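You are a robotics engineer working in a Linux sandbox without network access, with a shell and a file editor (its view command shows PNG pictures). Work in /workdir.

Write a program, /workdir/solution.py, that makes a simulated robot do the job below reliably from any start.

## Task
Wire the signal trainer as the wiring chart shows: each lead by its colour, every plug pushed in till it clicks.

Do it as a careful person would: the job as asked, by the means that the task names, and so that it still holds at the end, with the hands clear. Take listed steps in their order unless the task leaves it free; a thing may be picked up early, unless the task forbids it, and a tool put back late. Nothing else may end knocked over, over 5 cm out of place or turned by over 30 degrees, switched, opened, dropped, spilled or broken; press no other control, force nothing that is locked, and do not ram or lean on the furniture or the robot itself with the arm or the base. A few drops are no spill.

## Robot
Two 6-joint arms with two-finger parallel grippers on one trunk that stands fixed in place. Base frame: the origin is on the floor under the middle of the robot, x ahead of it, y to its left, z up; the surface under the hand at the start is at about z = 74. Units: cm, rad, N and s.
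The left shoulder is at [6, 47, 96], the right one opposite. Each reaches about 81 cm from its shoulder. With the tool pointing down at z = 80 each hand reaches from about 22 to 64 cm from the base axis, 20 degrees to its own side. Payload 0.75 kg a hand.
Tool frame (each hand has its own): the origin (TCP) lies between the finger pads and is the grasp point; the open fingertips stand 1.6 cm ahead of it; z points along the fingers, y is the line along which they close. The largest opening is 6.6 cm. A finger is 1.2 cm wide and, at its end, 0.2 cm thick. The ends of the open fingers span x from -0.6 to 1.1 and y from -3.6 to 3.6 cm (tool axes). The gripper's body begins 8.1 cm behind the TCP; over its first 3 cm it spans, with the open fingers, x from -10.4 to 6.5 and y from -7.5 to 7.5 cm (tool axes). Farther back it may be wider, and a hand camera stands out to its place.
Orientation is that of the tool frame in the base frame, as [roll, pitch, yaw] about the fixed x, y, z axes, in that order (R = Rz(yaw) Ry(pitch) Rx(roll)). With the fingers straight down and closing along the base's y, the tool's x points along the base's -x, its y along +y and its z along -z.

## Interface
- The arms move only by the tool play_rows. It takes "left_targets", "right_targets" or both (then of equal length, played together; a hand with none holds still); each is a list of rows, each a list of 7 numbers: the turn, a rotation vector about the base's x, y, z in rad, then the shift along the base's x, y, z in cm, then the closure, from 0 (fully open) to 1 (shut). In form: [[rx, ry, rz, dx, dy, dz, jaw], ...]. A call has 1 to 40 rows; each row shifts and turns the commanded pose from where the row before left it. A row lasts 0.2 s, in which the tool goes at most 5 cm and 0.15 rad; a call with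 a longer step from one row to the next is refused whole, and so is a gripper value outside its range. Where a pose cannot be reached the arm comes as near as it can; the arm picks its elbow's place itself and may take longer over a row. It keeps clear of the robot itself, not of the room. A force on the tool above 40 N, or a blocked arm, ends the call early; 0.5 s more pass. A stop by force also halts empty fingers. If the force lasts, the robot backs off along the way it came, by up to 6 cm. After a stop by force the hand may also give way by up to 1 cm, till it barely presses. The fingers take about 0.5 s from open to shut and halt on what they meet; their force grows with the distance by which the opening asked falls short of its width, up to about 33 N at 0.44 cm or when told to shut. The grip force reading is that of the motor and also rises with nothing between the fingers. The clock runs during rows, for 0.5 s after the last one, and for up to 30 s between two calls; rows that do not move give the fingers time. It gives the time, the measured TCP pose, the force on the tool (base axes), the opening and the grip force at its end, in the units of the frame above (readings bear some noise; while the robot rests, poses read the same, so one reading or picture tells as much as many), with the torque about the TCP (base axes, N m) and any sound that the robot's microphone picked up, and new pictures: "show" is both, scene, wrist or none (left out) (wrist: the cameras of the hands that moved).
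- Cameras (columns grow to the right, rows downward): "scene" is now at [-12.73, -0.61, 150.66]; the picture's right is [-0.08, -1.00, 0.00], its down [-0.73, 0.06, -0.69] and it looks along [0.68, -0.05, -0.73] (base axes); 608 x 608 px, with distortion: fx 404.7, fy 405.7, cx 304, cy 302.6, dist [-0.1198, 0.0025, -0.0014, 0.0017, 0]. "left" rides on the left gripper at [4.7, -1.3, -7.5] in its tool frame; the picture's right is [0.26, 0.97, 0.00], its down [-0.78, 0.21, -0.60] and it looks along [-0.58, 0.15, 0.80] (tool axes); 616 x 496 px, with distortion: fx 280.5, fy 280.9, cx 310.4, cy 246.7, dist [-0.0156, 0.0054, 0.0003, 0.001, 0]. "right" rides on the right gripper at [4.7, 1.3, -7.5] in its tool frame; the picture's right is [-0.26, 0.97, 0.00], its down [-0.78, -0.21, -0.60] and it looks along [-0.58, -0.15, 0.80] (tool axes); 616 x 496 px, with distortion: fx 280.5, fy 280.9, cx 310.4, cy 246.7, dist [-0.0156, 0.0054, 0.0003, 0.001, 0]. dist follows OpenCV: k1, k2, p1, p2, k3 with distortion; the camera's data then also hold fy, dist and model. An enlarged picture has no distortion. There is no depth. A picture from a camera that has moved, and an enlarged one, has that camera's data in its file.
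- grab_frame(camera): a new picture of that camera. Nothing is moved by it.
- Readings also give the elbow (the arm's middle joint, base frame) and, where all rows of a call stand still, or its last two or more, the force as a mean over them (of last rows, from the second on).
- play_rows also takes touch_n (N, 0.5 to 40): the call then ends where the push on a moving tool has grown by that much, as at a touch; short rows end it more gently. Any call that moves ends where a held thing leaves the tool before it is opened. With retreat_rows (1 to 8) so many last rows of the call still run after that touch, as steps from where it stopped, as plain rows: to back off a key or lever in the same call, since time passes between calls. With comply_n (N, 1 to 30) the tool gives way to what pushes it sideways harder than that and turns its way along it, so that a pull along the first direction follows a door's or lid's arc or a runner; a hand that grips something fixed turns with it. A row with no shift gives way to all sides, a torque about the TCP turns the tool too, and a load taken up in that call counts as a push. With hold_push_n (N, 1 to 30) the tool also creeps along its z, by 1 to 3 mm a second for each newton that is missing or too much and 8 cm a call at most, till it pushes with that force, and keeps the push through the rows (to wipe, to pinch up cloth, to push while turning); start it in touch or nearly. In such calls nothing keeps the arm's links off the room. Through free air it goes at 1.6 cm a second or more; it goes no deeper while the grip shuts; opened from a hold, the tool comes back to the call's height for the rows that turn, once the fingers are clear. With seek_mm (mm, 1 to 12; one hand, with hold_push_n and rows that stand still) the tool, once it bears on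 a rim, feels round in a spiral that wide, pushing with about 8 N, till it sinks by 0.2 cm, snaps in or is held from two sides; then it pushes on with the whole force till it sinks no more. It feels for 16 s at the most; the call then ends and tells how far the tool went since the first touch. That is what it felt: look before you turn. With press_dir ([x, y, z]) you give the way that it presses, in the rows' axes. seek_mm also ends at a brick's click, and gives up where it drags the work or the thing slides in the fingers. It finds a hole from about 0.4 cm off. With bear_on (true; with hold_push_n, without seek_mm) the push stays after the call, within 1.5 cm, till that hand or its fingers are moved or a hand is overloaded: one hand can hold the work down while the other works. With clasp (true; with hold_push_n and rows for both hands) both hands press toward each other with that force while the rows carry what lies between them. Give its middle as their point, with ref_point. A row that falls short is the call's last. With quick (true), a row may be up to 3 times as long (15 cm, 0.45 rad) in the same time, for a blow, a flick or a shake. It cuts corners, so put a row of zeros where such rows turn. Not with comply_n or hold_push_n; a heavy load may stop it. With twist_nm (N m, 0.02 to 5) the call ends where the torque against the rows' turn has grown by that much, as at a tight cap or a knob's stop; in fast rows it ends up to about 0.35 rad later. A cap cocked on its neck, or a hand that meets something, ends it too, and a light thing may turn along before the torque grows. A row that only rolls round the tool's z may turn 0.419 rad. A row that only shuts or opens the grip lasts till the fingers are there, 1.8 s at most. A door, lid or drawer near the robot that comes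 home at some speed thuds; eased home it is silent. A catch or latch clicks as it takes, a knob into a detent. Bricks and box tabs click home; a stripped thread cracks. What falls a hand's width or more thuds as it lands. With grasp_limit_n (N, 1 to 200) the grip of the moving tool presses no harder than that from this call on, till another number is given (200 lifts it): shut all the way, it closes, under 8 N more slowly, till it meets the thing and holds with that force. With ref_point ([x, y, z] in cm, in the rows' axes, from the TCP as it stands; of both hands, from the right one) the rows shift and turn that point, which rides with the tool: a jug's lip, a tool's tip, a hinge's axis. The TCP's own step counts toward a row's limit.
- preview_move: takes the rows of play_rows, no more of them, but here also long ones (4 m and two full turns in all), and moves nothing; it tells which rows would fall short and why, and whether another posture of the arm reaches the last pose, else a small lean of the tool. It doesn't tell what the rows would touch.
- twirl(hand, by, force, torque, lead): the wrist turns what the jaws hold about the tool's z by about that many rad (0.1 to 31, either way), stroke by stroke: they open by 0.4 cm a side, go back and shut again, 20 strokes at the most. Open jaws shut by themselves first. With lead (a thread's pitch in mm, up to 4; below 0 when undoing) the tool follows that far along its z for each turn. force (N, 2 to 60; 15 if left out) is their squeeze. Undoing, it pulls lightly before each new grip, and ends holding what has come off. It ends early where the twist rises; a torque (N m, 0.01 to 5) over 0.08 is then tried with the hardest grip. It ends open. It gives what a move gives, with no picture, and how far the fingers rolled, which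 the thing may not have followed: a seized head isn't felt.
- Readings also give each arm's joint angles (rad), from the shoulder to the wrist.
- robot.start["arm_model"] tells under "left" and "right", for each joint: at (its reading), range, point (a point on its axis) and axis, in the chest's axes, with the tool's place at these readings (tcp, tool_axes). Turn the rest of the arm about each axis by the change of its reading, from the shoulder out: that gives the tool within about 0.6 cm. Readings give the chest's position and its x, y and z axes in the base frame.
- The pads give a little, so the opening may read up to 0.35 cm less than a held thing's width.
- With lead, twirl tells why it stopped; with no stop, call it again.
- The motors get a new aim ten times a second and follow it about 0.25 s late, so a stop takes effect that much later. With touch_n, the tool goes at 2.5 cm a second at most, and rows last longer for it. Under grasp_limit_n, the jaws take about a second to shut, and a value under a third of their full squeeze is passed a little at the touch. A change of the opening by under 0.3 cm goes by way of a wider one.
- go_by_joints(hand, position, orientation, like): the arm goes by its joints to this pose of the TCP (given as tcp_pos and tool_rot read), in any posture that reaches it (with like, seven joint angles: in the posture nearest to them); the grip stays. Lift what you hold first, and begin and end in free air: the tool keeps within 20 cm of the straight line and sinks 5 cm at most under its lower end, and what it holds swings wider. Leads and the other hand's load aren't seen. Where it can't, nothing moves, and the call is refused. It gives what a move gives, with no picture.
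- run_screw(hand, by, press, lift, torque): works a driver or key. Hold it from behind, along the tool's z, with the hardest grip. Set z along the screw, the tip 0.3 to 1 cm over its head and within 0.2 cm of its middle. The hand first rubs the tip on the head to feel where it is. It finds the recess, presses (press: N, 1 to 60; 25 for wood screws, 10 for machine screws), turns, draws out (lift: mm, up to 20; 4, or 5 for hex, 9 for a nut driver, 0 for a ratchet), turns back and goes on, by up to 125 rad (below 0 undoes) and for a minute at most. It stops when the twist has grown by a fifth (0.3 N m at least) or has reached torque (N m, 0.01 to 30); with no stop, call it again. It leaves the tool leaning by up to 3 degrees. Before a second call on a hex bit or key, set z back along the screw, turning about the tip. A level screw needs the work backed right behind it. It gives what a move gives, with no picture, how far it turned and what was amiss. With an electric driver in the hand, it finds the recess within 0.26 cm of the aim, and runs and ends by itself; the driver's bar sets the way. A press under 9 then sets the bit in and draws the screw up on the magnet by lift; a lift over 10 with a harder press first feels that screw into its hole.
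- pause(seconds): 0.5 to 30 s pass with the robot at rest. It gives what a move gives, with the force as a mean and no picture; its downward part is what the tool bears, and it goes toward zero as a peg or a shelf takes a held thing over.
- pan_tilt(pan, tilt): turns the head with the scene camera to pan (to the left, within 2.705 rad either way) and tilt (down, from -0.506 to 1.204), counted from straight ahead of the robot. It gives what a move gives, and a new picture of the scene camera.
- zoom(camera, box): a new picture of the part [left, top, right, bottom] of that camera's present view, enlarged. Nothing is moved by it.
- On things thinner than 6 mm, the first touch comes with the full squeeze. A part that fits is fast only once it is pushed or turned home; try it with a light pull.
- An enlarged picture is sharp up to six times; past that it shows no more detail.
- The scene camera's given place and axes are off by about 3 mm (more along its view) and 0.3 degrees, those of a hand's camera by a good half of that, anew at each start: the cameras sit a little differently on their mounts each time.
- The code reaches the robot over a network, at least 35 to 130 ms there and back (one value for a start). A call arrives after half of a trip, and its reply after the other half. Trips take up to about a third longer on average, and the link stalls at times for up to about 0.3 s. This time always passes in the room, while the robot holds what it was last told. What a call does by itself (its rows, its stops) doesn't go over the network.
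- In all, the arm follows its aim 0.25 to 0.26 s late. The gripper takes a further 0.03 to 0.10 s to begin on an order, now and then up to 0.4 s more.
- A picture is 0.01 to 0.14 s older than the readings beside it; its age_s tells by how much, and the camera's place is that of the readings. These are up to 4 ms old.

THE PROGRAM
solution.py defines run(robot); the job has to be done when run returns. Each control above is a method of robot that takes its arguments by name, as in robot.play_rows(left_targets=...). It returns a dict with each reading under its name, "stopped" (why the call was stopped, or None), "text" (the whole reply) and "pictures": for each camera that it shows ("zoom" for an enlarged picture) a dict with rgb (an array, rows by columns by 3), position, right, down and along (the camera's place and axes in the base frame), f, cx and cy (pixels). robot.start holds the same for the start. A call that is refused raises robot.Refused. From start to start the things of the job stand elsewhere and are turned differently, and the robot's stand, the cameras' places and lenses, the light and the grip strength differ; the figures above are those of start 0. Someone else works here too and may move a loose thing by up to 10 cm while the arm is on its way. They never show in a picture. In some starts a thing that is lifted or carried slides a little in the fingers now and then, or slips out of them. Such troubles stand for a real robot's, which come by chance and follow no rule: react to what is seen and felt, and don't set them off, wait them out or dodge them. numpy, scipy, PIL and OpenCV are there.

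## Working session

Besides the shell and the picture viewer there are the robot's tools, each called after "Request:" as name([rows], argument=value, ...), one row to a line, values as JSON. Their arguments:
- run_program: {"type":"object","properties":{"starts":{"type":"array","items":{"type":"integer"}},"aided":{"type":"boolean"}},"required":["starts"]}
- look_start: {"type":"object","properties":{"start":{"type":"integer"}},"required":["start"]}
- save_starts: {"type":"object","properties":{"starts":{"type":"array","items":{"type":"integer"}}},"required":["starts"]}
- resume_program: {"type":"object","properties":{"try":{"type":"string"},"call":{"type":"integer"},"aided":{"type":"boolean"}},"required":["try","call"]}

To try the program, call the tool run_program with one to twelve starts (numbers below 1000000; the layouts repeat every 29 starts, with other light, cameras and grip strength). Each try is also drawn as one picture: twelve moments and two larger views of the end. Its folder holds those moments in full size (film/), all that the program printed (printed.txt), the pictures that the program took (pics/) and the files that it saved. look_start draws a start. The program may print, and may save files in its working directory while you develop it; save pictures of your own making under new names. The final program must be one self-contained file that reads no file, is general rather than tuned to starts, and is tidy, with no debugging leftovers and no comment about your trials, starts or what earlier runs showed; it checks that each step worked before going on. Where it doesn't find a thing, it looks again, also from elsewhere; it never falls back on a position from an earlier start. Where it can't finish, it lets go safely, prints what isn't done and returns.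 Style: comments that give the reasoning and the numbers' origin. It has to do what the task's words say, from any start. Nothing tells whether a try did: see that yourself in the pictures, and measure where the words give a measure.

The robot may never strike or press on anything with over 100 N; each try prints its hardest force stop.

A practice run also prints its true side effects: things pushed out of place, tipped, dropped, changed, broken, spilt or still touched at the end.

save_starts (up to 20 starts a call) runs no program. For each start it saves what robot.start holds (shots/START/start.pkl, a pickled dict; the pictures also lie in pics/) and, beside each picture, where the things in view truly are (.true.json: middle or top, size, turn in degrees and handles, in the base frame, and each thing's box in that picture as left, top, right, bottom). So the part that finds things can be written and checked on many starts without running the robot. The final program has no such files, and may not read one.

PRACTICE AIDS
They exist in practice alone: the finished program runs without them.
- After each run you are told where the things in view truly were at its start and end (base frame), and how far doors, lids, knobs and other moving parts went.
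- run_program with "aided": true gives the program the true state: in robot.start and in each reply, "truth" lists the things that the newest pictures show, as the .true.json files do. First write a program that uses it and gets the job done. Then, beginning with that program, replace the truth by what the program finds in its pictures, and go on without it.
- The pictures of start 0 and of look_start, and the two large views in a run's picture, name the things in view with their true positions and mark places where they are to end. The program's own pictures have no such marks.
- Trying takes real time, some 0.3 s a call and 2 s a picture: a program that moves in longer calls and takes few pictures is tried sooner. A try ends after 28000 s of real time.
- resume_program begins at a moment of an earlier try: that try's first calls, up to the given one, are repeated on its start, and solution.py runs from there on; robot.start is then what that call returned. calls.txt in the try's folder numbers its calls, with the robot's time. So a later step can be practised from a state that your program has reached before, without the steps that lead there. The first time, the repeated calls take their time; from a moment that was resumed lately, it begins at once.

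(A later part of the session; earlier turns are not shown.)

```bash
cd /workdir; cat src/h_job.py
```

```text
# ---------------------------------------------------------------- the job

HEAD_POSES = ((0.0, 0.85), (0.0, 0.7), (0.2, 0.8), (-0.2, 0.8))      # pan and tilt
MOST_STEPS = 3


def trace(*items):
    print(*(np.round(item, 2) if isinstance(item, (np.ndarray, float)) else item for item in items))


def angles(pose):
    return np.degrees(Rotation.from_matrix(pose.R).as_euler("xyz")).round(1)


class Job:
    def __init__(self, robot):
        self.link = Link(robot)
        self.arms = [Arm(self.link, side) for side in ("left", "right")]
        self.face = self.wiring = self.room = self.view = None
        self.filled = {}         # socket -> colour of the plug in it
        self.past = []           # the steps that put no plug in

    # ---- looking with the head

    def park_pose(self, arm):
        """Beside its own shoulder a hand hides nothing of the leads; it keeps its wrist's roll."""
        pose = Pose([30, 42 * arm.outward, 100], np.diag([-1, 1, -1]))
        twist = np.clip(arm.posture(arm.pose).roll, -2.4, 2.4) - arm.posture(pose).roll
        return pose.nudged([0, 0, 0, 0, 0, twist])

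    def park(self):
        for arm in self.arms:
            goal = self.park_pose(arm)
            if np.linalg.norm(arm.pose.p - goal.p) > 4:
                if self.room is None:
                    arm.move(goal)
                else:
                    self.travel(arm, goal, HOVER)

    def aim_head(self, pan, tilt):
        self.view = Picture(self.link.call("pan_tilt", pan=pan, tilt=tilt)["pictures"]["scene"])

    def bench_pictures(self):
        """Two enlarged pictures, which hold the bench as far as the arms reach."""
        halves = ([[x, side * y, BENCH] for x in (21, 60) for y in (-2, 52)] for side in (-1, 1))
        return [self.link.zoom("scene", self.view.box_round(np.array(half), 0)) for half in halves]

    def study(self, pictures):
        """Find the sockets and read the chart; whether that worked."""
        row = find_row(pictures)
        if row is None:
            return False
        frame, reach = row[0], row[1] + 8
        thirds = ([[0, reach * (middle + y), z] for y in (-0.35, 0.35) for z in (-3, 3)] for middle in (-2 / 3, 0, 2 / 3))
        face = Face(frame, reach, [self.link.zoom("scene", self.view.box_round(frame.out(third), 0)) for third in thirds])
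        bars = chart_bars(self.view, frame)
        if len(bars) < 2:
            return False
        ends = np.vstack(list(bars.values()))
        middle, half = (ends.min(0) + ends.max(0)) / 2, 1.35 * np.ptp(ends[:, 0])
        self.wiring = read_chart(self.link.zoom("scene", self.view.box(middle - half, middle + half, 0)), face)
        self.face, self.room = face, Room(face, self.filled)
        return self.wiring is not None

    def map_bench(self, pictures, low=(16, -58), high=(60, 58), hidden=None):
        bench = BenchMap(pictures, low, high, hidden)
        # The trainer, and the plugs that are in it, are not part of the bench.
        local = self.face.frame.into(bench.points)
        beside = (local[..., 1] > self.face.places.max() + 3.2) | (local[..., 1] < self.face.places.min() - 3.2)
        bench.known &= local[..., 0] < np.where(beside, 6, -0.4)
        for index in self.filled:
            seated = plug_before(self.face.socket(index), 0, -PIN_DEPTH)
            bench.known &= cv2.dilate(bench.cover(seated, (BODY, CONE)), bench.disc(1.0)) == 0
        return bench

    # ---- moving

    def travel(self, arm, goal, height, opening=None):
        """Go to a pose by the first way that is clear: straight, or at least so high over the bench."""
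        start = arm.pose

        def lifted(pose, level):
            return pose.shifted(UP * max(level - pose.p[2], 0))

        def drawn_in(pose, level):
            home = np.array([34, 22 * arm.outward, level])
            return Pose(home + (lifted(pose, level).p - home) * 0.6, pose.R)

        ways = []
        for level in BENCH + height + np.array([0, 3, 7]):
            ways += [[lifted(start, level), lifted(goal, level), goal],
                     [lifted(start, level), drawn_in(start, level), drawn_in(goal, level), lifted(goal, level), goal]]
        risks = []
        for way in ways:
            way[:] = [b for a, b in zip([start, *way], way) if np.abs(a.step_to(b)).max() > 0.01]
            poses = [pose for a, b in zip([start, *way], way) for pose in arm.way(a, b, 2.0)] or [goal]
            # The ends were planned with their own margins; between them the readings may be 2 cm off.
            ends = [min(np.linalg.norm(pose.p - start.p), np.linalg.norm(pose.p - goal.p)) for pose in poses]
            risks.append(max(max(min(0.4 * end - 1, 2) - self.room.clearance(pose, opening or arm.opening, arm.held),
                                 5 * (arm.strain(pose) - 1.25)) for pose, end in zip(poses, ends)))
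            if risks[-1] <= 0:
                break
        trace("  travel", arm.side, goal.p, np.array(risks))
        arm.move(*(ways[int(np.argmin(risks))] or [goal]), opening=opening)

    # ---- picking up and laying down

    def lying_plug(self, arm, colour, expected):
        """The plug near where it is expected, as the hand's camera sees it from above."""
        picture = self.link.look(arm.side)
        hidden = arm.hides(picture)
        bench = BenchMap([picture], expected.p[:2] - 10, expected.p[:2] + 10, hidden)
        for score, pose in bench.plugs(colour):
            step = expected.step_to(pose)
            if score > 0.35 and np.linalg.norm(step[:2]) < 4.5 and abs(step[5]) < 0.6:
                pose, share = fit_rolled_plug(picture, colour, pose, [1, 1, 1.5, 0.05, 0.1, 0.2], hidden)
                trace("  hover fit", score, pose.p, angles(pose), share)
                if share > 0.4:
                    return pose
        raise Setback(f"the {colour} plug is not where the head saw it")

    def refit(self, arm, colour, plug, spread, fit=fit_plug):
        picture = arm.view(plug.out([[x, y, 0] for x in (-3.6, 3.8) for y in (-1.3, 1.3)]), 150)
        fitted, share = fit(picture, colour, plug, spread, arm.hides(picture))
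        trace("  refit", plug.step_to(fitted) * [1, 1, 1, 57, 57, 57], angles(fitted), share)
        if share < 0.28:
            raise Setback(f"the {colour} plug does not show where it should")
        return fitted

    def pick(self, step):
        """Take a plug from the bench; by how much the readings put the bench too high."""
        arm, colour, hold, exact = step.arm, step.colour, step.hold, isinstance(step, Direct)
        self.travel(arm, raised(step.plug, hold, HOVER), HOVER, opening=4.5)
        plug = self.lying_plug(arm, colour, step.plug)
        arm.move(raised(plug, hold, 3.5), opening=opening_for(hold), speed=2.0)
        plug = self.refit(arm, colour, plug, [0.4, 0.4, 0.7, 0.04, 0.2, 0.1], fit_rolled_plug)
        arm.move(raised(plug, hold, 2.0), speed=1.0)
        # The camera's own mount leaves the plug's height up to 0.9 cm in doubt, so the bench is felt.
        arm.lower(raised(plug, hold, height) for height in (1.1, 0.4, -0.3))
        if exact:
            plug = self.refit(arm, colour, plug, [0.2, 0.2, 0.3, 0.04, 0.1, 0.05])
        miss = plug.upright().R.T @ (raised(plug, hold, 0).p - arm.pose.p)
        trace("  grasp miss", miss)
        held = arm.pose.inverse() @ plug
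        arm.grip(0.0)
        trace("  gripped", arm.opening)
        # The body reads 1.2 cm across its flats and 1.7 across its edges.
        if not (1.08 if exact else 0.15) < arm.opening < 1.8:
            raise Setback(f"the fingers closed to {arm.opening} cm on the {colour} plug")
        # The pads centre the plug and turn it along themselves; on its flats they also square it up.
        pin = unit(held.R[:, 0] * [1, 0, 1])
        arm.held = Pose(held.p * [1, 0, 1], turn(np.cross(held.R[:, 0], pin)) @ held.R)
        if arm.opening < 1.3:
            arm.held = arm.held.unrolled([0, -1 if hold.over else 1, 0])
        arm.move(arm.pose.shifted(raised(plug, hold, 3.0).p - raised(plug, hold, 0).p), speed=2.0)
        return plug.p[2] - miss[2] - LYING

    def let_go(self, arm):
        """Open just enough to free the plug, and draw the fingers back along themselves."""
        arm.held = None
        arm.grip(max(CONE_OPENING, arm.opening + 1.1) if arm.asked == 0 else arm.asked)
        arm.move(arm.pose.shifted(-4.5 * arm.pose.R[:, 2]), speed=1.5)

    def lay_down(self, arm, place, hold):
        self.travel(arm, raised(place, hold, 3.0), 7.0)
        arm.lower(raised(place, hold, height) for height in (1.4, 0.7, 0.0, -0.7))
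        self.let_go(arm)

    def relay(self, step):
        self.lay_down(step.arm, step.place.shifted(UP * self.pick(step)), step.hold_there)

    def recover(self, step):
        """After a setback: lay what the hand holds back where it came from, and rise."""
        arm = step.arm
        for attempt in range(3):
            try:
                if arm.held is None or arm.opening < 0.15 or attempt == 2:
                    return self.let_go(arm)
                depth = self.face.frame.into((arm.pose @ arm.held).out([PIN_TIP, 0, 0]))[0]
                if depth > -2 and isinstance(step, Direct):
                    arm.move(arm.pose.shifted(-3 * self.face.frame.R[:, 0]), speed=1.0)
                return self.lay_down(arm, step.plug, step.hold)
            except Setback as setback:
                print(f"While letting go, {setback}.")

    # ---- plugging in

    @staticmethod
    def covered(arm, picture):
        """What the fingers and the plug in them hide."""
        plug = arm.pose @ arm.held
        mask = paint(picture.rgb.shape[:2], [polygon(picture, plug, part) for part in (BODY, PIN)])
        return arm.hides(picture) | cv2.dilate(mask, round_kernel(0.2 * picture.scale(plug.p)))

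    def socket_in_view(self, arm, index):
        """A socket's pose as the hand's camera sees it, or None.  It is known by the label over it."""
        expected = self.face.socket(index)
        picture = arm.view(expected.out([[x, y, z] for x in (-2, 2) for y in (-5, 5) for z in (-1, 3)]), 280)
        discs = find_discs(picture, expected, 4.5, self.covered(arm, picture))
        return next((pose for pose in discs if self.face.identify(picture, pose) == index), None)

    def find_again(self, arm, socket):
        """After a longer move the socket may show 1.5 cm off, which is a third of the way to the next."""
        picture = arm.view(socket.out(DISC * 3), 150)
        for found in find_discs(picture, socket, 2.2, self.covered(arm, picture)):
            trace("  found", socket.step_to(found) * [1, 1, 1, 57, 57, 57], "tip", self.tip(arm, found))
            return found
        raise Setback("the socket does not show where it should")

    def refit_socket(self, arm, socket):
        picture = arm.view(socket.out(DISC * 1.5), 105)
        fitted, share = fit_disc(picture, socket, [0.2, 0.2, 0.2, 0.005, 0.02, 0.02], self.covered(arm, picture))
        trace("  disc", socket.step_to(fitted)[:3], share, "tip", self.tip(arm, fitted), angles(fitted.inverse() @ arm.pose @ arm.held))
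        return fitted if share > 0.4 else self.find_again(arm, socket)

    @staticmethod
    def tip(arm, socket):
        """The pin's tip in the socket's frame: its depth, and how far it is left of the axis and over it."""
        return socket.into((arm.pose @ arm.held).out([PIN_TIP, 0, 0]))

    def plug_in(self, step):
        arm, touches = step.arm, []

        def tool(socket, gap, rise=0.0):
            return plug_before(socket, step.lean, gap, rise) @ arm.held.unrolled([0, -1, 0]).inverse()

        self.pick(step)
        self.travel(arm, tool(self.face.socket(step.socket), LOOK_GAP, LOOK_RISE), HOVER)
        socket = self.socket_in_view(arm, step.socket)
        if socket is None:
            arm.move(tool(self.face.socket(step.socket), LOOK_GAP + 2, LOOK_RISE - 2), speed=1.5)
            socket = self.socket_in_view(arm, step.socket)
        if socket is None:
            raise Setback("the hand's camera does not find the socket")
        trace("  socket", self.face.socket(step.socket).step_to(socket) * [1, 1, 1, 57, 57, 57])
        arm.move(tool(socket, 3.2), tool(socket, 2.4), speed=1.5)
        for _ in range(4):
            self.measure_plug(arm, step.colour, touches)
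            if self.room.clearance(tool(self.face.socket(step.socket), -PIN_DEPTH), arm.opening) < -0.6:
                raise Setback(f"the {step.colour} plug sits badly in the fingers")
            socket = self.find_again(arm, socket)
            # Going only forward keeps every joint on one side of its play.
            for gap in (1.4, 0.75, 0.35, 0.2):
                arm.move(tool(socket, gap), speed=0.25)
                socket = self.refit_socket(arm, socket)
                if gap < 0.5 and np.linalg.norm(self.tip(arm, socket)[1:]) < 0.12:
                    break
            socket = self.enter(arm, socket)
            if self.tip(arm, socket)[0] < 0.2:
                touches.append(arm.pose.inverse() @ socket)
            elif self.push_home(arm, socket):
                self.filled[step.socket] = step.colour
                return self.let_go(arm)
            arm.move(arm.pose.shifted(-socket.R[:, 0] * (self.tip(arm, socket)[0] + 3.2)), tool(socket, 2.4), speed=1.0)
        raise Setback(f"the {step.colour} plug does not go in")

    def measure_plug(self, arm, colour, touches):
        """See where the plug sits in the fingers; it may have shifted on its way or against a rim.

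        The plug's size tells its distance from the camera only to 2 mm, and seen from above that
        is the tip's height.  Where the tip has touched the trainer, the socket's disc tells better."""
        roll = 0.03 if arm.opening < 1.3 else 0.25
        held = arm.pose.inverse() @ self.refit(arm, colour, arm.pose @ arm.held, [0.4, 0.15, 0.3, roll, 0.12, 0.03])
        if touches:
            face, tip = touches[-1], held.out([PIN_TIP, 0, 0])
            sight = unit(tip - arm.mount.p)
            farther = -face.into(tip)[0] / (sight @ face.R[:, 0])
            trace("  farther", farther)
            held = held.shifted(sight * np.clip(farther, -0.4, 0.4))
        arm.held = held

    def enter(self, arm, socket):
        """Steer the pin's tip at the hole and 4.5 mm on; the socket as it shows then."""
        tip = self.tip(arm, socket)
        arm.move(*(arm.pose.shifted(socket.R @ ([depth, 0, 0] - tip)) for depth in (max(tip[0], -0.1), 0.45)), speed=0.15)
        trace("  enter", self.tip(arm, socket), arm.force)
        return self.refit_socket(arm, socket)

    def push_home(self, arm, socket):
        """Push until the plug snaps in; whether it did.

        The pin slides freely for 9 mm; then its catch takes some 12 N."""
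        along, start, entry = socket.R[:, 0], self.tip(arm, socket)[0], arm.pose

        def commands(first, last):
            """The commands from one (depth, force) to another, at 1.3 N a row."""
            for depth, force in np.linspace(first, last, max(int(abs(last[1] - first[1]) / 1.3), 3) + 1):
                pose = entry.shifted(along * (depth - start))
                yield arm.leading(pose, force * along, (pose @ arm.held).out([BODY_HALF, 0, 0]))

        self.link.heard, stage = "", (start, 0)
        for goal in ((0.9, 3), (1.2, 8), (1.25, 12), (1.3, 15), (1.3, 18)):
            arm.play(rows_through(list(commands(stage, goal))))
            stage = goal
            trace("  push", goal, self.tip(arm, socket), np.degrees(turn_between(entry.R, arm.pose.R)), arm.force, self.link.heard)
            if "snap" in self.link.heard or not 0.6 < self.tip(arm, socket)[0] < PIN_DEPTH + 0.6:
                break
        # Left loaded, the hand would spring forward when it opens.
        arm.play(rows_through(list(commands(stage, (self.tip(arm, socket)[0], 0)))))
        trace("  eased", self.tip(arm, socket), arm.force, self.link.heard)
        return "snap" in self.link.heard and "pop" not in self.link.heard and self.tip(arm, socket)[0] > PIN_DEPTH - 0.35

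    # ---- the whole job

    def open_sockets(self):
        sockets = {colour: [index for index in pair if index not in self.filled] for colour, pair in self.wiring.items()}
        return {colour: indices for colour, indices in sockets.items() if indices}

    def check_seated(self, pictures):
        """Strike off the plugs that no longer stand in their sockets."""
        for index, colour in list(self.filled.items()):
            x, y = np.meshgrid(np.arange(-3.5, 1, 0.25), np.linspace(-0.35, 0.35, 5))
            points = self.face.socket(index).out(np.stack([x, y, np.full_like(x, BODY_SIDE)], -1))
            picture = max(pictures, key=lambda picture: picture.sample(points)[1].sum())
            like = likeness(picture.sample(points)[0], colour, bench_colour(picture.rgb))
            trace("  seated", index, colour, "".join(str(int(v * 9.9)) for v in like.mean(0)))
            if like[:, 6:13].mean() < 0.3:
                print(f"The {colour} plug has come out of its socket.")
                del self.filled[index]

    def wire(self):
        self.park()
        for pan, tilt in HEAD_POSES:
            self.aim_head(pan, tilt)
            if self.study(self.bench_pictures()):
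                break
        else:
            raise Setback("the sockets or the chart cannot be read")
        trace(self.wiring, self.face.frame.p)
        for _ in range(MOST_STEPS):
            pictures = self.bench_pictures()
            self.check_seated(pictures)
            self.room, sockets = Room(self.face, self.filled), self.open_sockets()
            if not sockets:
                return
            bench = self.map_bench(pictures)
            found = {colour: bench.plugs(colour) for colour in sockets}
            trace("PLUGS", *[f"{colour}:" + ",".join(f"{score:.2f}({pose.p[0]:.0f} {pose.p[1]:.0f} {angles(pose)[2]:.0f})" for score, pose in hits[:len(sockets[colour]) + 1]) for colour, hits in found.items()])
            plugs = {colour: [pose for score, pose in hits[:len(sockets[colour])] if score > 0.5] for colour, hits in found.items()}
            seated = {colour: self.face.socket(index).p for index, colour in self.filled.items()}
            step = Planner(self.arms, self.face, self.room, bench).next_step(plugs, sockets, seated, self.past)
            if step is None:
                raise Setback("no plug is in reach")
            try:
                (self.plug_in if isinstance(step, Direct) else self.relay)(step)
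            except Setback as setback:
                print(f"Setback: {setback}.")
                trace(f"SETBACK {setback}")
                self.recover(step)
            if not isinstance(step, Direct) or step.socket not in self.filled:
                self.past.append(step)
            self.room = Room(self.face, self.filled)
            self.park()


def run(robot):
    job = Job(robot)
    try:
        job.wire()
    except Setback as setback:
        print(f"Giving up: {setback}.")
    trace("OPEN", job.wiring and job.open_sockets())
```

```bash
cd /workdir; cat src/g_plan.py src/e_near.py
```

```text
# ---------------------------------------------------------------- how to hold a plug, and where

GRIP_OPENING = 2.4       # leaves 5 mm on each side of a plug's body
CONE_OPENING = 1.6       # and the same beside its cone
# A plug goes in with the hand's camera over its pin.  The fingers then have to slant by this much
# for the camera to stay in front of the trainer; more would put the hand's bracket on the bench.
PLUG_IN_PITCH = np.radians(28)
LOOK_GAP, LOOK_RISE = 3.0, 6.0      # from here the socket and its label are well inside the picture
HOVER = 9.0
ROBOT_FRONT, ROBOT_TOP = 18.3, 83.5      # the robot's own base plate, measured from a hand's camera

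# over: the camera is on the pin's side.  pitch: the fingers slant toward the pin.  lean: the hand
# rolls about the plug, to its left.  at: where along the plug the pads meet it.
Hold = namedtuple("Hold", "over pitch lean at")


def cheapest(option):
    return option[0]


def opening_for(hold):
    return CONE_OPENING if hold.at < -2.5 else GRIP_OPENING


@functools.cache
def tool_on_plug(hold):
    """The tool's pose in the frame of a lying plug, with a fingertip just on the bench."""
    rolled = turn([-hold.lean, 0, 0])
    axes = rolled @ turn([0, -hold.pitch, 0]) @ np.diag([1, -1, -1] if hold.over else [-1, 1, -1])
    lowest = (np.vstack(fingers(opening_for(hold))) @ axes.T)[:, 2].min()
    pads = axes @ [0.27, 0, 1.0]
    return Pose(rolled @ [hold.at - pads[0], 0, (-BODY_SIDE - lowest) / np.cos(hold.lean)], axes)


def raised(plug, hold, height):
    """The tool's pose so high over its grasp of a plug, the plug staying between the fingers."""
    return plug.upright() @ tool_on_plug(hold).shifted(turn([-hold.lean, 0, 0]) @ UP * height)


def plug_before(socket, lean, gap, rise=0.0):
    """A plug's pose with its pin so far in front of a socket; a gap below 0 is inside it."""
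    return socket @ Pose([-PIN_TIP - gap, 0, rise], turn([-lean, 0, 0]))


def between(*corners):
    """Points about 1 cm apart along the lines from corner to corner."""
    corners = np.array(corners, float)
    return np.vstack([np.linspace(a, b, int(np.linalg.norm(b - a)) + 2) for a, b in zip(corners, corners[1:])])


# The hand behind its fingers, from the job sheet: finger rails, camera, bracket and motor.
HAND = np.vstack([between([x, -y, z], [x, y, z], [-x2, y, z], [-x2, -y, z], [x, -y, z]) for x, x2, y, z in (
    (2.5, 2.5, 7.5, -8.1), (2.5, 2.5, 7.5, -11), (6.5, 10.4, 2.6, -8.1), (6.5, 10.4, 2.6, -13), (3, 3, 3, -20))])


class Room:
    """What a hand has to keep clear of, as boxes in the trainer's frame."""

    def __init__(self, face, filled):
        self.frame, floor = face.frame, BENCH - SOCKET_HEIGHT
        left, right = face.places.max() + 3.2, face.places.min() - 3.2
        boxes = [([0, right, floor], [8, left, TRAINER_TOP - SOCKET_HEIGHT]),
                 ([2, right, floor], [8, left, TRAINER_TOP + 2.3 - SOCKET_HEIGHT]),     # button, sensors, lamp
                 ([6, -200, floor], [60, 200, 60])]                                     # the charts behind it
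        boxes += [([CONE_END - BODY_HALF - 1, face.places[k] - 0.8, -0.8], [0, face.places[k] + 0.8, 0.8]) for k in filled]
        self.low, self.high = map(np.array, zip(*boxes))

    def clearance(self, tool, opening, held=None):
        """The least gap between hand and room, after allowing for a slant that is 3 degrees off."""
        blades = [between(*((x, side * (opening / 2 + thick), z) for x, z, thick in (*FINGER[0], FINGER[0][0])))
                  for side in (-1, 1)]
        load = [] if held is None else [held.out(between([CONE_END, 0, -BODY_SIDE], [PIN_TIP, 0, -BODY_SIDE]))]
        own = np.vstack([HAND, *blades, *load])
        points = tool.out(own)
        local = self.frame.into(points)[:, None]
        gaps = np.maximum(self.low - local, local - self.high).max(-1).min(-1)
        gaps = np.minimum(gaps, np.maximum(points[:, 0] - ROBOT_FRONT, points[:, 2] - ROBOT_TOP))
        gaps[:len(HAND)] = np.minimum(gaps[:len(HAND)], points[:len(HAND), 2] - BENCH)
        return np.min(gaps - 0.05 * np.linalg.norm(own, axis=1))


Direct = namedtuple("Direct", "cost colour plug arm hold socket lean")
Relay = namedtuple("Relay", "cost colour plug arm hold place hold_there")
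PLUG_IN_HOLD = Hold(True, PLUG_IN_PITCH, 0, 0)


class Planner:
    """Chooses the next plug, with hand and hold, from what one look at the bench shows.

    A plug goes straight into its socket where one hand can do that.  Otherwise it is first laid
    down again, pointing at the trainer, where the hand for that socket can take it."""

    def __init__(self, arms, face, room, bench):
        self.arms, self.face, self.room, self.bench = arms, face, room, bench
        self.socket_ways = functools.cache(self.socket_ways)

    def socket_ways(self, index):
        """(cost, arm, lean) of each arm's easiest way to push a plug into a socket, the best first."""
        socket, held, best = self.face.socket(index), tool_on_plug(PLUG_IN_HOLD), []
        for arm in self.arms:
            ways = []
            for lean in np.radians(np.arange(-35, 36, 5)):
                tools = [plug_before(socket, lean, *at) @ held for at in ((LOOK_GAP, LOOK_RISE), (3, 0), (-PIN_DEPTH, 0))]
                strain = max(arm.strain(tool) for tool in tools)
                if strain < 1.1 and self.room.clearance(tools[-1], GRIP_OPENING) > 0:
                    ways.append((strain ** 2 + 4 * lean ** 2, arm, lean))
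            best += sorted(ways, key=cheapest)[:1]
        return sorted(best, key=cheapest)

    def clutter(self, colour, plug, at):
        """How much of the fingers' way to this place on a plug is taken by other things."""
        own = cv2.dilate(self.bench.cover(plug, (BODY, CONE, STUB, PIN)), self.bench.disc(0.9))
        foreign = np.max([like for other, like in self.bench.like.items() if other not in (colour, "black")], axis=0)
        taken = np.maximum(foreign, (1 - self.bench.bare) * (1 - own) * self.bench.known)
        x, y = np.meshgrid(np.arange(at - 1.2, at + 1.05, 0.125), np.arange(-1.7, 1.75, 0.125))
        points = plug.out(np.stack([x, y, np.where(abs(y) < BODY_SIDE, 0.5, -0.3)], -1))
        return float(np.mean(self.bench.at(taken, points)))

    def overhang(self, tool):
        """How much of the hand hangs low over other work, such as the tray, which is 7 cm high at most."""
        points = tool.out(HAND)
        under = self.bench.at(self.bench.bulky, points * [1, 1, 0] + UP * LYING)
        return float(np.sum(under * (points[:, 2] < BENCH + 8))) / 10

    def holds(self, arm, colour, plug, overs, pitches, places):
        """(cost, hold) for each way in which this arm can pick up a plug, the cheapest first."""
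        clutter = {at: self.clutter(colour, plug, at) for at in places}
        found = []
        for hold in map(Hold._make, itertools.product(overs, pitches, np.radians([0, -10, 10, -20, 20, -27, 27]), places)):
            tool = raised(plug, hold, 0)
            strain = max(arm.strain(tool), arm.strain(raised(plug, hold, HOVER)))
            if strain < 1:
                gap = min(self.room.clearance(raised(plug, hold, height), opening_for(hold)) for height in (0, 3))
                if gap > -0.25:
                    found.append((strain ** 2 + 8 * hold.lean ** 2 + 0.3 * abs(hold.at) + 25 * clutter[hold.at]
                                  + 7 * max(0.55 - gap, 0) + 3 * self.overhang(tool), hold))
        return sorted(found, key=cheapest)

    @staticmethod
    def turns_short(arm, start, goal):
        """Whether the hand gets there by the short way round, which does not wind up the lead."""
        return abs(arm.posture(goal).roll - arm.posture(start).roll) < np.pi

    def direct(self, colour, plug, index):
        """The ways to take a plug from where it lies into a socket."""
        for cost, arm, lean in self.socket_ways(index):
            goal = plug_before(self.face.socket(index), lean, 0) @ tool_on_plug(PLUG_IN_HOLD)
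            for more, hold in self.holds(arm, colour, plug, [True], [PLUG_IN_PITCH], (0, -0.6)):
                if abs(hold.lean) < 0.36 and more < 3 and self.turns_short(arm, raised(plug, hold, 0), goal):
                    yield Direct(cost + more, colour, plug, arm, hold, index, lean)

    def resting_places(self, colour, index, anchor):
        """(cost, pose) of clear places from which a plug can go straight into this socket."""
        bench, socket, places = self.bench, self.face.socket(index), []
        own = cv2.dilate(np.uint8(bench.like[colour] > 0.3), bench.disc(0.9))
        taken = np.uint8((bench.bare < 0.5) & (own == 0) | ~bench.known)
        room = cv2.distanceTransform(1 - taken, cv2.DIST_L2, 5) * bench.CELL
        for (cost, arm, _), back, aside, heading in itertools.product(
                self.socket_ways(index), np.arange(11, 28, 2.0), np.arange(-30, 31, 2.5), (0.1, 0.6)):
            plug = socket @ level_pose(-back, aside, LYING - SOCKET_HEIGHT, heading * arm.outward)
            free = bench.at(room, plug.out([[-1.5, 0, 0], [0, 0, 0], [1.5, 0, 0]])).min()
            if free < 0.5 or anchor is not None and np.linalg.norm(plug.p - anchor) > 0.72 * LEAD_SPAN:
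                continue
            # The lead is springy and may swing a plug round a little when it is let go.
            strain = max(arm.strain(raised(plug.nudged([0, 0, 0, 0, 0, swing]), PLUG_IN_HOLD, 0)) for swing in (-0.35, 0.35))
            if strain < 1 and self.room.clearance(raised(plug, PLUG_IN_HOLD, 0), GRIP_OPENING) > 1.2:
                places.append((cost + strain ** 2 + 0.03 * np.hypot(back, aside) + 0.5 * max(3.5 - free, 0) ** 2, plug))
        return sorted(places, key=cheapest)

    def relay(self, colour, plug, places):
        """The easiest way of each arm and each side of its hand to lay a plug on one of these places."""
        for arm, over in itertools.product(self.arms, (False, True)):
            holds = self.holds(arm, colour, plug, [over], np.radians([0, -15, 15, 28]), (0, -0.9, 0.9, -2.7, -3.5))
            options = []
            for cost, hold in holds[:6]:
                start, found = raised(plug, hold, 0), len(options)
                for (more, place), lean in itertools.product(places, np.radians([0, -18, 18])):
                    there = hold._replace(lean=lean)
                    tool = raised(place, there, 0)
                    strain = max(arm.strain(tool), arm.strain(raised(place, there, 4)))
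                    if strain < 1 and self.turns_short(arm, start, tool) and self.room.clearance(tool, GRIP_OPENING) > 1:
                        options.append(Relay(cost + more + strain ** 2 + 5 * lean ** 2 + abs(hold.pitch) + 3 * self.overhang(tool)
                                             + 0.03 * np.linalg.norm(place.p - plug.p), colour, plug, arm, hold, place, there))
                    if len(options) > found + 30:
                        break
            yield from sorted(options, key=cheapest)[:1]

    def next_step(self, plugs, sockets, seated, past):
        """The best step, or None.  For each colour: its loose plugs, its open sockets, its seated plug.

        past holds the steps that put no plug in; they are not repeated lightly."""
        def under_sockets(plug):
            x, y, _ = self.face.frame.into(plug.p)
            return x > -7.5 and self.face.places.min() - 6 < y < self.face.places.max() + 6

        loose = [(colour, plug) for colour in plugs for plug in plugs[colour]]
        pressing = [plug for _, plug in loose if under_sockets(plug)]

        def own_socket(colour, plug):
            """Of a lead's two ends, the left one is for the left socket."""
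            return sorted(sockets[colour])[-1 if any(other.p[1] > plug.p[1] for other in plugs[colour]) else 0]

        def urgency(colour, plug):
            """A lead with one end in is finished first, before another one sweeps it aside.  A plug
            under the sockets is out of reach once others stand over it; one near the edge may fall."""
            return 4 * (colour in seated) + 3 * under_sockets(plug) + 2.5 * ramp(plug.p[0], BENCH_EDGE + 9, BENCH_EDGE + 4)

        def shove(step, goal):
            """A lead is stiff: brought within 35 cm of its loose end, it pushes that end away."""
            cost = 0
            for other in (other.p for other in plugs[step.colour] if other is not step.plug):
                push = max(min(35, np.linalg.norm(other - step.plug.p)) - np.linalg.norm(other - goal), 0)
                cost += 0.1 * push + (push > 2) * 0.7 * max(BENCH_EDGE + 8 - (other + push * unit(other - goal))[0], 0)
            return cost

        def total(step):
            cost = step.cost - urgency(step.colour, step.plug)
            for old in past:
                if old.colour == step.colour and np.linalg.norm(old.plug.p - step.plug.p) < 5:
                    cost += 0.5 + (type(old) is type(step)) * (1 + 2 * (old.arm is step.arm and old.hold == step.hold))
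            if isinstance(step, Relay):
                return cost + 2.5 + shove(step, step.place.p)
            place = self.face.socket(step.socket).p
            return (cost + shove(step, place) + 1.5 * (step.socket != own_socket(step.colour, step.plug))
                    + 7 * any(abs(plug.p[1] - place[1]) < 9 for plug in pressing if plug is not step.plug))

        steps = [step for colour, plug in loose for index in sockets[colour] for step in self.direct(colour, plug, index)]
        for colour, plug in sorted(loose, key=lambda pair: -urgency(*pair)):
            # A relay is no use to a plug that can easily go straight in.  Planning one is slow, so
            # it is also left out where its best case would not win.
            index = own_socket(colour, plug)
            easy = any(step.plug is plug and step.socket == index and step.cost < 2 for step in steps if isinstance(step, Direct))
            tried = any(old.colour == colour and np.linalg.norm(old.plug.p - plug.p) < 5 for old in past if isinstance(old, Direct))
            if (tried or not easy) and 3.3 - urgency(colour, plug) < min(map(total, steps), default=np.inf):
                steps += self.relay(colour, plug, self.resting_places(colour, index, seated.get(colour)))
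        for step in sorted(steps, key=total)[:1]:
            trace("PLAN", type(step).__name__, step.colour, step.plug.p, angles(step.plug)[2], step.arm.side, np.array(step.hold), "cost", step.cost, total(step),
                  *((step.socket, step.lean) if isinstance(step, Direct) else (step.place.p, angles(step.place)[2], step.hold_there.lean)))
        return min(steps, key=total, default=None)


# ---------------------------------------------------------------- close views from a hand

def free_outline(picture, pose, part, others):
    """The outline of a part where it is in view and clear of the other parts."""
    points, normals = outline(picture, pose, part)
    pixels = picture.project(pose.out(points))
    covered = paint(picture.rgb.shape[:2], [polygon(picture, pose, other) for other in others])
    free = picture.shows(pixels, 4) & (profiles(covered, pixels, normals, np.array([-2, 0, 2])).max(1) == 0)
    return points[free], normals[free], pixels[free]


def fit_parts(picture, pose, spread, parts, hidden, reaches):
    """Fit a pose to the edges of its parts, given as (points, likeness, parts that cover it).

    Edges in the likeness draw it in, over these reaches in cm; then those in the colours, which
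    are sharper, settle it.  It also gives the share of the outline that lies on an edge."""
    belief, share = (pose, spread), 0.0
    for reach in (*reaches, 0, 0):
        found = []
        span = max(reach * picture.scale(pose.p), 3.0)
        for part, like, others in parts:
            points, normals, pixels = free_outline(picture, pose, part, others)
            if len(points):
                offsets, weights = likeness_edges(like, pixels, normals, span)
                if reach == 0:
                    offsets, sharp = colour_edges(picture.rgb, pixels, normals, 2.0)
                    weights = weights * sharp
                # An edge with a finger on its outer side may be that finger's own.
                beyond = profiles(hidden, pixels + normals * offsets[:, None], normals, np.array([4, 6]))
                found.append((points, normals, offsets, weights * (1 - beyond.max(1))))
        if not found:
            return pose, 0.0
        points, normals, offsets, weights = map(np.concatenate, zip(*found))
        pose, misses = fit_pose(picture, pose, points, normals, offsets, weights, span / 3 if reach else 0.5, belief)
        share = np.sum((abs(misses) < 1.5) & (weights > 0.3)) / max(len(weights), 20)
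    return pose, share


def fit_plug(picture, colour, pose, spread, hidden, reaches=(0.6, 0.3, 0.15, 0.08)):
    bench = bench_colour(picture.rgb)
    like, metal = (likeness(picture.rgb, name, bench) for name in (colour, "metal"))
    parts = [(BODY, like, (CONE, PIN)), (CONE, like, (BODY, STUB)), (PIN, metal, (BODY,))]
    return fit_parts(picture, pose, spread, parts, hidden, reaches)


def fit_rolled_plug(picture, colour, pose, spread, hidden):
    """The same for a plug that a twisted lead may have rolled onto an edge, where it looks wider."""
    fits = [fit_plug(picture, colour, pose, spread, hidden)]
    if fits[0][1] < 0.9:
        for roll in (-0.5, 0.5):
            fitted, share = fit_plug(picture, colour, pose.nudged([0, 0, 0, roll, 0, 0]), [*spread[:3], 0.2, *spread[4:]], hidden)
            fits.append((fitted, share - 0.06))
    return max(fits, key=lambda fit: fit[1])


def fit_disc(picture, pose, spread, hidden, reaches=(0.4, 0.2, 0.1)):
    dark = ramp(ink(grey(picture.rgb), 1.6 * picture.scale(pose.p)), 0.15, 0.55)
    return fit_parts(picture, pose, spread, [(DISC, dark, ())], hidden, reaches)


def find_discs(picture, expected, within, hidden):
    """The poses of the sockets in a hand's picture that are so near to one that is expected."""
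    scale = picture.scale(expected.p)
    discs = []
    for pixels in blobs((ink(grey(picture.rgb), 1.6 * scale) > 0.35) & (hidden == 0), 0.3 * scale ** 2):
        rays = picture.rays(pixels) @ expected.R
        if rays[:, 0].min() < 0.05:
            continue
        # On a face 1 cm from the camera the disc would be this small, which gives its distance.
        flat = rays / rays[:, :1]
        _, wide, high = flat.std(0)
        pose = Pose(picture.pose.p + expected.R @ flat.mean(0) * DISC_RADIUS / 2 / wide, expected.R)
        if 0.55 < high / wide < 1.8 and np.all(abs(expected.into(pose.p)) < within):
            discs.append(pose)
    for pose in sorted(discs, key=lambda pose: abs(expected.into(pose.p)[1])):
        pose, share = fit_disc(picture, pose, [1, 1, 1, 0.01, 0.07, 0.07], hidden, (0.2, 0.1))
        if share > 0.6:
            yield pose
```

```bash
cd /workdir; cat src/b_shape.py src/c_bench.py
```

```text
# ---------------------------------------------------------------- shapes and their outlines

def turned_part(profile):
    """Points on a part that is round about x, from its (x, radius) stations."""
    angles = np.linspace(0, 2 * np.pi, 48, endpoint=False)
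    return np.array([[x, r * np.cos(a), r * np.sin(a)] for x, r in profile for a in angles])


def rounded_bar(half, radius):
    """Points on the eight rounded corners of a bar."""
    steps = np.linspace(0, np.pi / 2, 6)
    corner = np.array([[np.sin(a), np.cos(a) * np.cos(b), np.cos(a) * np.sin(b)] for a in steps for b in steps])
    signs = np.array(list(itertools.product((-1, 1), repeat=3)))
    return (signs[:, None] * (np.array(half) - radius + radius * corner)).reshape(-1, 3)


# Every part is convex, so its outline in a picture is the hull of its points.
BODY = rounded_bar((BODY_HALF, BODY_SIDE, BODY_SIDE), BODY_ROUND)
CONE = turned_part([(-BODY_HALF, CONE_WIDE), (CONE_END, CONE_NARROW)])
PIN = turned_part([(BODY_HALF, PIN_RADIUS), (PIN_TIP - PIN_TAPER, PIN_RADIUS), (PIN_TIP, PIN_POINT)])
STUB = turned_part([(CONE_END, LEAD_RADIUS), (CONE_END - 1.2, LEAD_RADIUS)])
DISC = turned_part([(0, DISC_RADIUS)])

# A finger's blade and knuckle as corners (x, z, thickness) in the tool's frame, triangulated from
# the hand camera's pictures at several openings.
FINGER = ([(0.8, 1.55, 0.2), (-0.25, 1.55, 0.2), (-1.3, -5.9, 1.9), (2.0, -4.0, 1.9)],
          [(2.0, -4.0, 1.9), (3.05, -5.1, 1.9), (3.05, -6.2, 1.9), (2.2, -6.9, 1.9), (-1.3, -6.9, 1.9)])


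def fingers(opening, grown=0.0):
    """Corners of both fingers in the tool's frame, as convex pieces, grown by so much all round."""
    pieces = []
    for side, piece in itertools.product((-1, 1), FINGER):
        corners = [[x, side * (opening / 2 + y), z] for x, z, thick in piece for y in (0, thick)]
        pieces.append((np.array(corners)[:, None] + grown * np.r_[np.eye(3), -np.eye(3)]).reshape(-1, 3))
    return pieces


def polygon(picture, pose, part):
    return cv2.convexHull(picture.project(pose.out(part)).astype(np.float32))[:, 0]


def paint(shape, polygons):
    mask = np.zeros(shape, np.uint8)
    for corners in polygons:
        cv2.fillConvexPoly(mask, np.round(corners * 16).astype(np.int32), 1, shift=4)
    return mask


def outline(picture, pose, part, spacing=3.0):
    """Points of a part along its outline, about so many pixels apart, and the outward normals."""
    pixels = picture.project(pose.out(part))
    order = cv2.convexHull(pixels.astype(np.float32), returnPoints=False)[:, 0]
    order = np.r_[order, order[0]]
    edges = np.diff(pixels[order], axis=0)
    lengths = np.maximum(np.linalg.norm(edges, axis=1), 1e-6)
    ends = np.cumsum(lengths)
    along = np.arange(spacing / 2, ends[-1], max(spacing, ends[-1] / 300))
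    edge = np.searchsorted(ends, along)
    left = ((ends[edge] - along) / lengths[edge])[:, None]
    points = left * part[order[edge]] + (1 - left) * part[order[edge + 1]]
    normals = edges[edge, ::-1] * [1, -1] / lengths[edge, None]
    return points, normals


def profiles(image, pixels, normals, steps):
    grid = (pixels[:, None] + normals[:, None] * steps[:, None]).astype(np.float32)
    return cv2.remap(image.astype(np.float32), grid, None, cv2.INTER_LINEAR, borderMode=cv2.BORDER_REPLICATE)


def strongest(response, steps):
    """For each row: where its peak lies, to a fraction of a step, and how high it is."""
    rows = np.arange(len(response))
    best = np.argmax(response[:, 1:-1], axis=1) + 1
    before, peak, after = (response[rows, best + k] for k in (-1, 0, 1))
    bend = np.minimum(before - 2 * peak + after, -1e-6)
    shift = np.clip((before - after) / (2 * bend), -1, 1)
    return steps[best] + shift * (steps[1] - steps[0]), peak


def likeness_edges(likeness, pixels, normals, reach):
    """How far along each normal the likeness falls from the thing's to the background's."""
    steps = np.linspace(-1.5, 1.5, 49) * reach
    slope = -gaussian_filter1d(profiles(likeness, pixels, normals, steps), 2.5, axis=1, order=1) * 6.3
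    offset, height = strongest(slope * np.exp(-0.25 * (steps / reach) ** 2), steps)
    return offset, ramp(height, 0.15, 0.5)


def colour_edges(rgb, pixels, normals, reach):
    """How far along each normal the colour changes most.  This has no bias to either side."""
    steps = np.arange(-2 * reach, 2 * reach + 0.1, 0.5)
    slope = gaussian_filter1d(profiles(rgb, pixels, normals, steps), 1.5, axis=1, order=1)
    offset, height = strongest(np.linalg.norm(slope, axis=2) * np.exp(-0.5 * (steps / reach) ** 2), steps)
    return offset, ramp(height, 1.0, 5.0)


def fit_pose(picture, pose, points, normals, offsets, weights, noise, belief):
    """Move a pose so that its points meet the edges found; belief is (pose, spread of each step)."""
    targets = picture.project(pose.out(points)) + normals * offsets[:, None]

    def misses(trial):
        return np.sum((picture.project(trial.out(points)) - targets) * normals, axis=1)

    for wider in (3, 2, 1, 1):
        miss = misses(pose)
        slopes = np.array([misses(pose.nudged(step)) - miss for step in np.eye(6) * 1e-4]).T / 1e-4
        # Cauchy weights shed the points that found another thing's edge.  Neighbouring points
        # share their errors, so eight of them count as one.
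        weight = weights / (1 + (miss / (wider * noise)) ** 2) / noise ** 2 / 8
        stiffness = 1 / np.square(belief[1])
        step = np.linalg.solve(slopes.T @ (slopes * weight[:, None]) + np.diag(stiffness),
                               stiffness * pose.step_to(belief[0]) - slopes.T @ (weight * miss))
        pose = pose.nudged(step)
    return pose, misses(pose)


# ---------------------------------------------------------------- finding plugs on the bench

# Hue in degrees, how far it may be off, and the saturations between which a colour counts more and
# more.  Green needs the most, because the bench is a pale green; yellow is narrow against card.
HUES = {"red": (2, 25, 0.22, 0.42), "yellow": (46, 12, 0.3, 0.5),
        "green": (133, 22, 0.33, 0.48), "blue": (222, 25, 0.25, 0.45)}
COLOURS = (*HUES, "black")
BENCH_TINT = np.float32([0.77, 1.0, 0.88])   # red, green and blue of the bench in neutral light


def hsv(rgb):
    return np.moveaxis(cv2.cvtColor(np.float32(rgb) / 255, cv2.COLOR_RGB2HSV), -1, 0)


def bench_colour(rgb):
    """The colour of the bench in a picture, which tells that camera's brightness and cast."""
    hue, saturation, value = hsv(rgb)
    pale_green = (abs(hue - 140) < 55) & (saturation > 0.08) & (saturation < 0.4) & (value > 0.2)
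    return np.median(rgb[pale_green], axis=0) if pale_green.sum() > 200 else 130 * BENCH_TINT


def likeness(rgb, colour, bench):
    """How much each pixel looks like a lead of this colour, or like a pin's "metal", from 0 to 1."""
    if colour in HUES:
        # Half of the bench's tint is put down to the light; the rest may be sheen on the bench.
        hue, saturation, value = hsv(rgb * np.sqrt(BENCH_TINT * bench[1] / bench))
        middle, width, pale, full = HUES[colour]
        off = abs((hue - middle + 180) % 360 - 180)
        return ramp(off, 1.4 * width, width) * ramp(saturation, pale, full) * ramp(value * 255 / bench[1], 0.1, 0.2)
    # Shade keeps the bench's green, while black plastic and metal lack it.
    ratio = np.float32(rgb / bench)
    red, green, blue = np.moveaxis(ratio, -1, 0)
    neutral = ramp((0.7 * red + 0.3 * blue - green) / (green + 0.15), 0.04, 0.11)
    neutral *= ramp(np.ptp(ratio, axis=-1) / (ratio.max(-1) + 0.15), 0.42, 0.3)
    if colour == "metal":
        return neutral
    return np.maximum(neutral * ramp(green, 0.9, 0.7), ramp(ratio.max(-1), 0.25, 0.15))


def finger_mask(picture, tool, opening):
    """The fingers in a hand's picture: what is grey where they are, give or take 3 mm."""
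    near = paint(picture.rgb.shape[:2], [polygon(picture, tool, piece) for piece in fingers(opening, 0.3)])
    bench = bench_colour(picture.rgb)
    dull = (likeness(picture.rgb, "metal", bench) > 0.4) | ((picture.rgb / bench).max(-1) < 0.4)
    return near & cv2.morphologyEx(np.uint8(dull), cv2.MORPH_CLOSE, round_kernel(3))


class BenchMap:
    """A patch of the bench as seen from one place, laid flat at the height of a lying plug."""

    CELL = 0.125

    def __init__(self, pictures, low, high, hidden=None):
        self.eye, self.low = pictures[0].pose.p, np.array(low, float)
        x, y = np.meshgrid(*(np.arange(a, b, self.CELL) for a, b in zip(low, high)))
        self.points = np.stack([x, y, np.full_like(x, LYING)], -1)
        self.rgb, self.known = np.zeros(self.points.shape, np.float32), np.zeros(x.shape, bool)
        bench = bench_colour(pictures[0].rgb)
        for picture in pictures:
            colours, shown = picture.sample(self.points)
            if hidden is not None:
                pixels = np.float32(picture.project(self.points))
                shown &= cv2.remap(cv2.dilate(hidden, round_kernel(5)), pixels, None, cv2.INTER_NEAREST) == 0
            self.rgb[shown] = colours[shown] * bench / bench_colour(picture.rgb)
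            self.known |= shown
        self.like = {colour: likeness(self.rgb, colour, bench) * self.known for colour in COLOURS}
        # Anything dark that is far wider than a plug is the robot itself or some other part.
        dark = np.uint8((self.like["black"] > 0.3) | ~self.known)
        self.known &= cv2.dilate(cv2.morphologyEx(dark, cv2.MORPH_OPEN, self.disc(3.2)), self.disc(0.3)) == 0
        tint = self.rgb / np.maximum(self.rgb.sum(-1, keepdims=True), 1) - bench / bench.sum()
        self.bare = ramp(np.linalg.norm(tint, axis=-1), 0.075, 0.045) * ramp(self.like["black"], 0.7, 0.3)
        self.bulky = cv2.morphologyEx(np.uint8((self.bare < 0.5) & self.known), cv2.MORPH_OPEN, self.disc(3.0))

    def disc(self, diameter):
        return round_kernel(diameter / self.CELL)

    def cells(self, points):
        """Where points in space show in the map, as (column, row)."""
        rays = np.asarray(points, float) - self.eye
        flat = self.eye + rays * ((LYING - self.eye[2]) / rays[..., 2:])
        return (flat[..., :2] - self.low) / self.CELL

    def cover(self, pose, parts):
        hulls = [cv2.convexHull(self.cells(pose.out(part)).astype(np.float32))[:, 0] for part in parts]
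        return paint(self.known.shape, hulls)

    def at(self, layer, points):
        cells = np.round(self.cells(points)).astype(int)
        return layer[np.clip(cells[..., 1], 0, layer.shape[0] - 1), np.clip(cells[..., 0], 0, layer.shape[1] - 1)]

    def plugs(self, colour):
        """(score, pose) of what looks like a plug of this colour, the best first."""
        # Where another lead lies on top nothing is known of this one.
        others = np.max([self.like[other] for other in HUES if other != colour], axis=0)
        known = np.float32(self.known & (cv2.dilate(others, self.disc(0.3)) < 0.5))
        like = np.float32(self.like[colour]) * known
        lumps = cv2.GaussianBlur(like, (0, 0), 0.5 / self.CELL) - cv2.GaussianBlur(like, (0, 0), 2 / self.CELL)
        rows, columns = np.nonzero((lumps == cv2.dilate(lumps, self.disc(2.5))) & (lumps > 0.25))
        layers = [np.pad(np.float32(layer), 60) for layer in (like, known, (1 - self.bare) * self.known)]
        found = [self.match_plug(layers, rows[k], columns[k]) for k in np.argsort(-lumps[rows, columns])[:7]]
        kept = []
        for score, pose in sorted(found, key=lambda hit: -hit[0]):
            if all(np.linalg.norm(pose.p - other.p) > 1.3 and abs(other.into(pose.p)[1]) + max(
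                    abs(other.into(pose.p)[0]) - 3.0, 0) > 1.1 for _, other in kept):
                kept.append((score, pose))
        return kept

    def match_plug(self, layers, row, column):
        """The lying plug that best explains the lump at a cell: colour inside, none just outside."""
        windows = [layer[row:row + 121, column:column + 121] for layer in layers]
        centre = self.points[row, column]
        best = (-np.inf, None)
        for heading in np.radians(np.arange(0, 360, 10)):
            pose = level_pose(*centre, heading)
            hulls = [cv2.convexHull(np.float32(self.cells(pose.out(part)) - [column, row] + 44))[:, 0]
                     for part in (BODY, CONE, STUB)]
            inside = paint((89, 89), hulls)
            rim = cv2.dilate(paint((89, 89), hulls[:2]), self.disc(1.4)) & ~cv2.dilate(inside, self.disc(0.3))
            sums = [[cv2.matchTemplate(window, np.float32(mask), cv2.TM_CCORR) for window in windows[:count]]
                    for mask, count in ((inside, 2), (rim, 3))]
            (colour_in, known_in), (colour_out, known_out, cluttered) = sums
            # A hidden part neither speaks for a plug nor fully against it.
            score = (colour_in / (0.75 * known_in + 0.25 * inside.sum()) - colour_out / (known_out + 20)
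                     - 0.4 * cluttered / (known_out + 20))
            _, top, _, at = cv2.minMaxLoc(score)
            if top > best[0]:
                best = (top, pose.shifted(np.r_[(np.array(at) - 16) * self.CELL, 0]))
        return best
```

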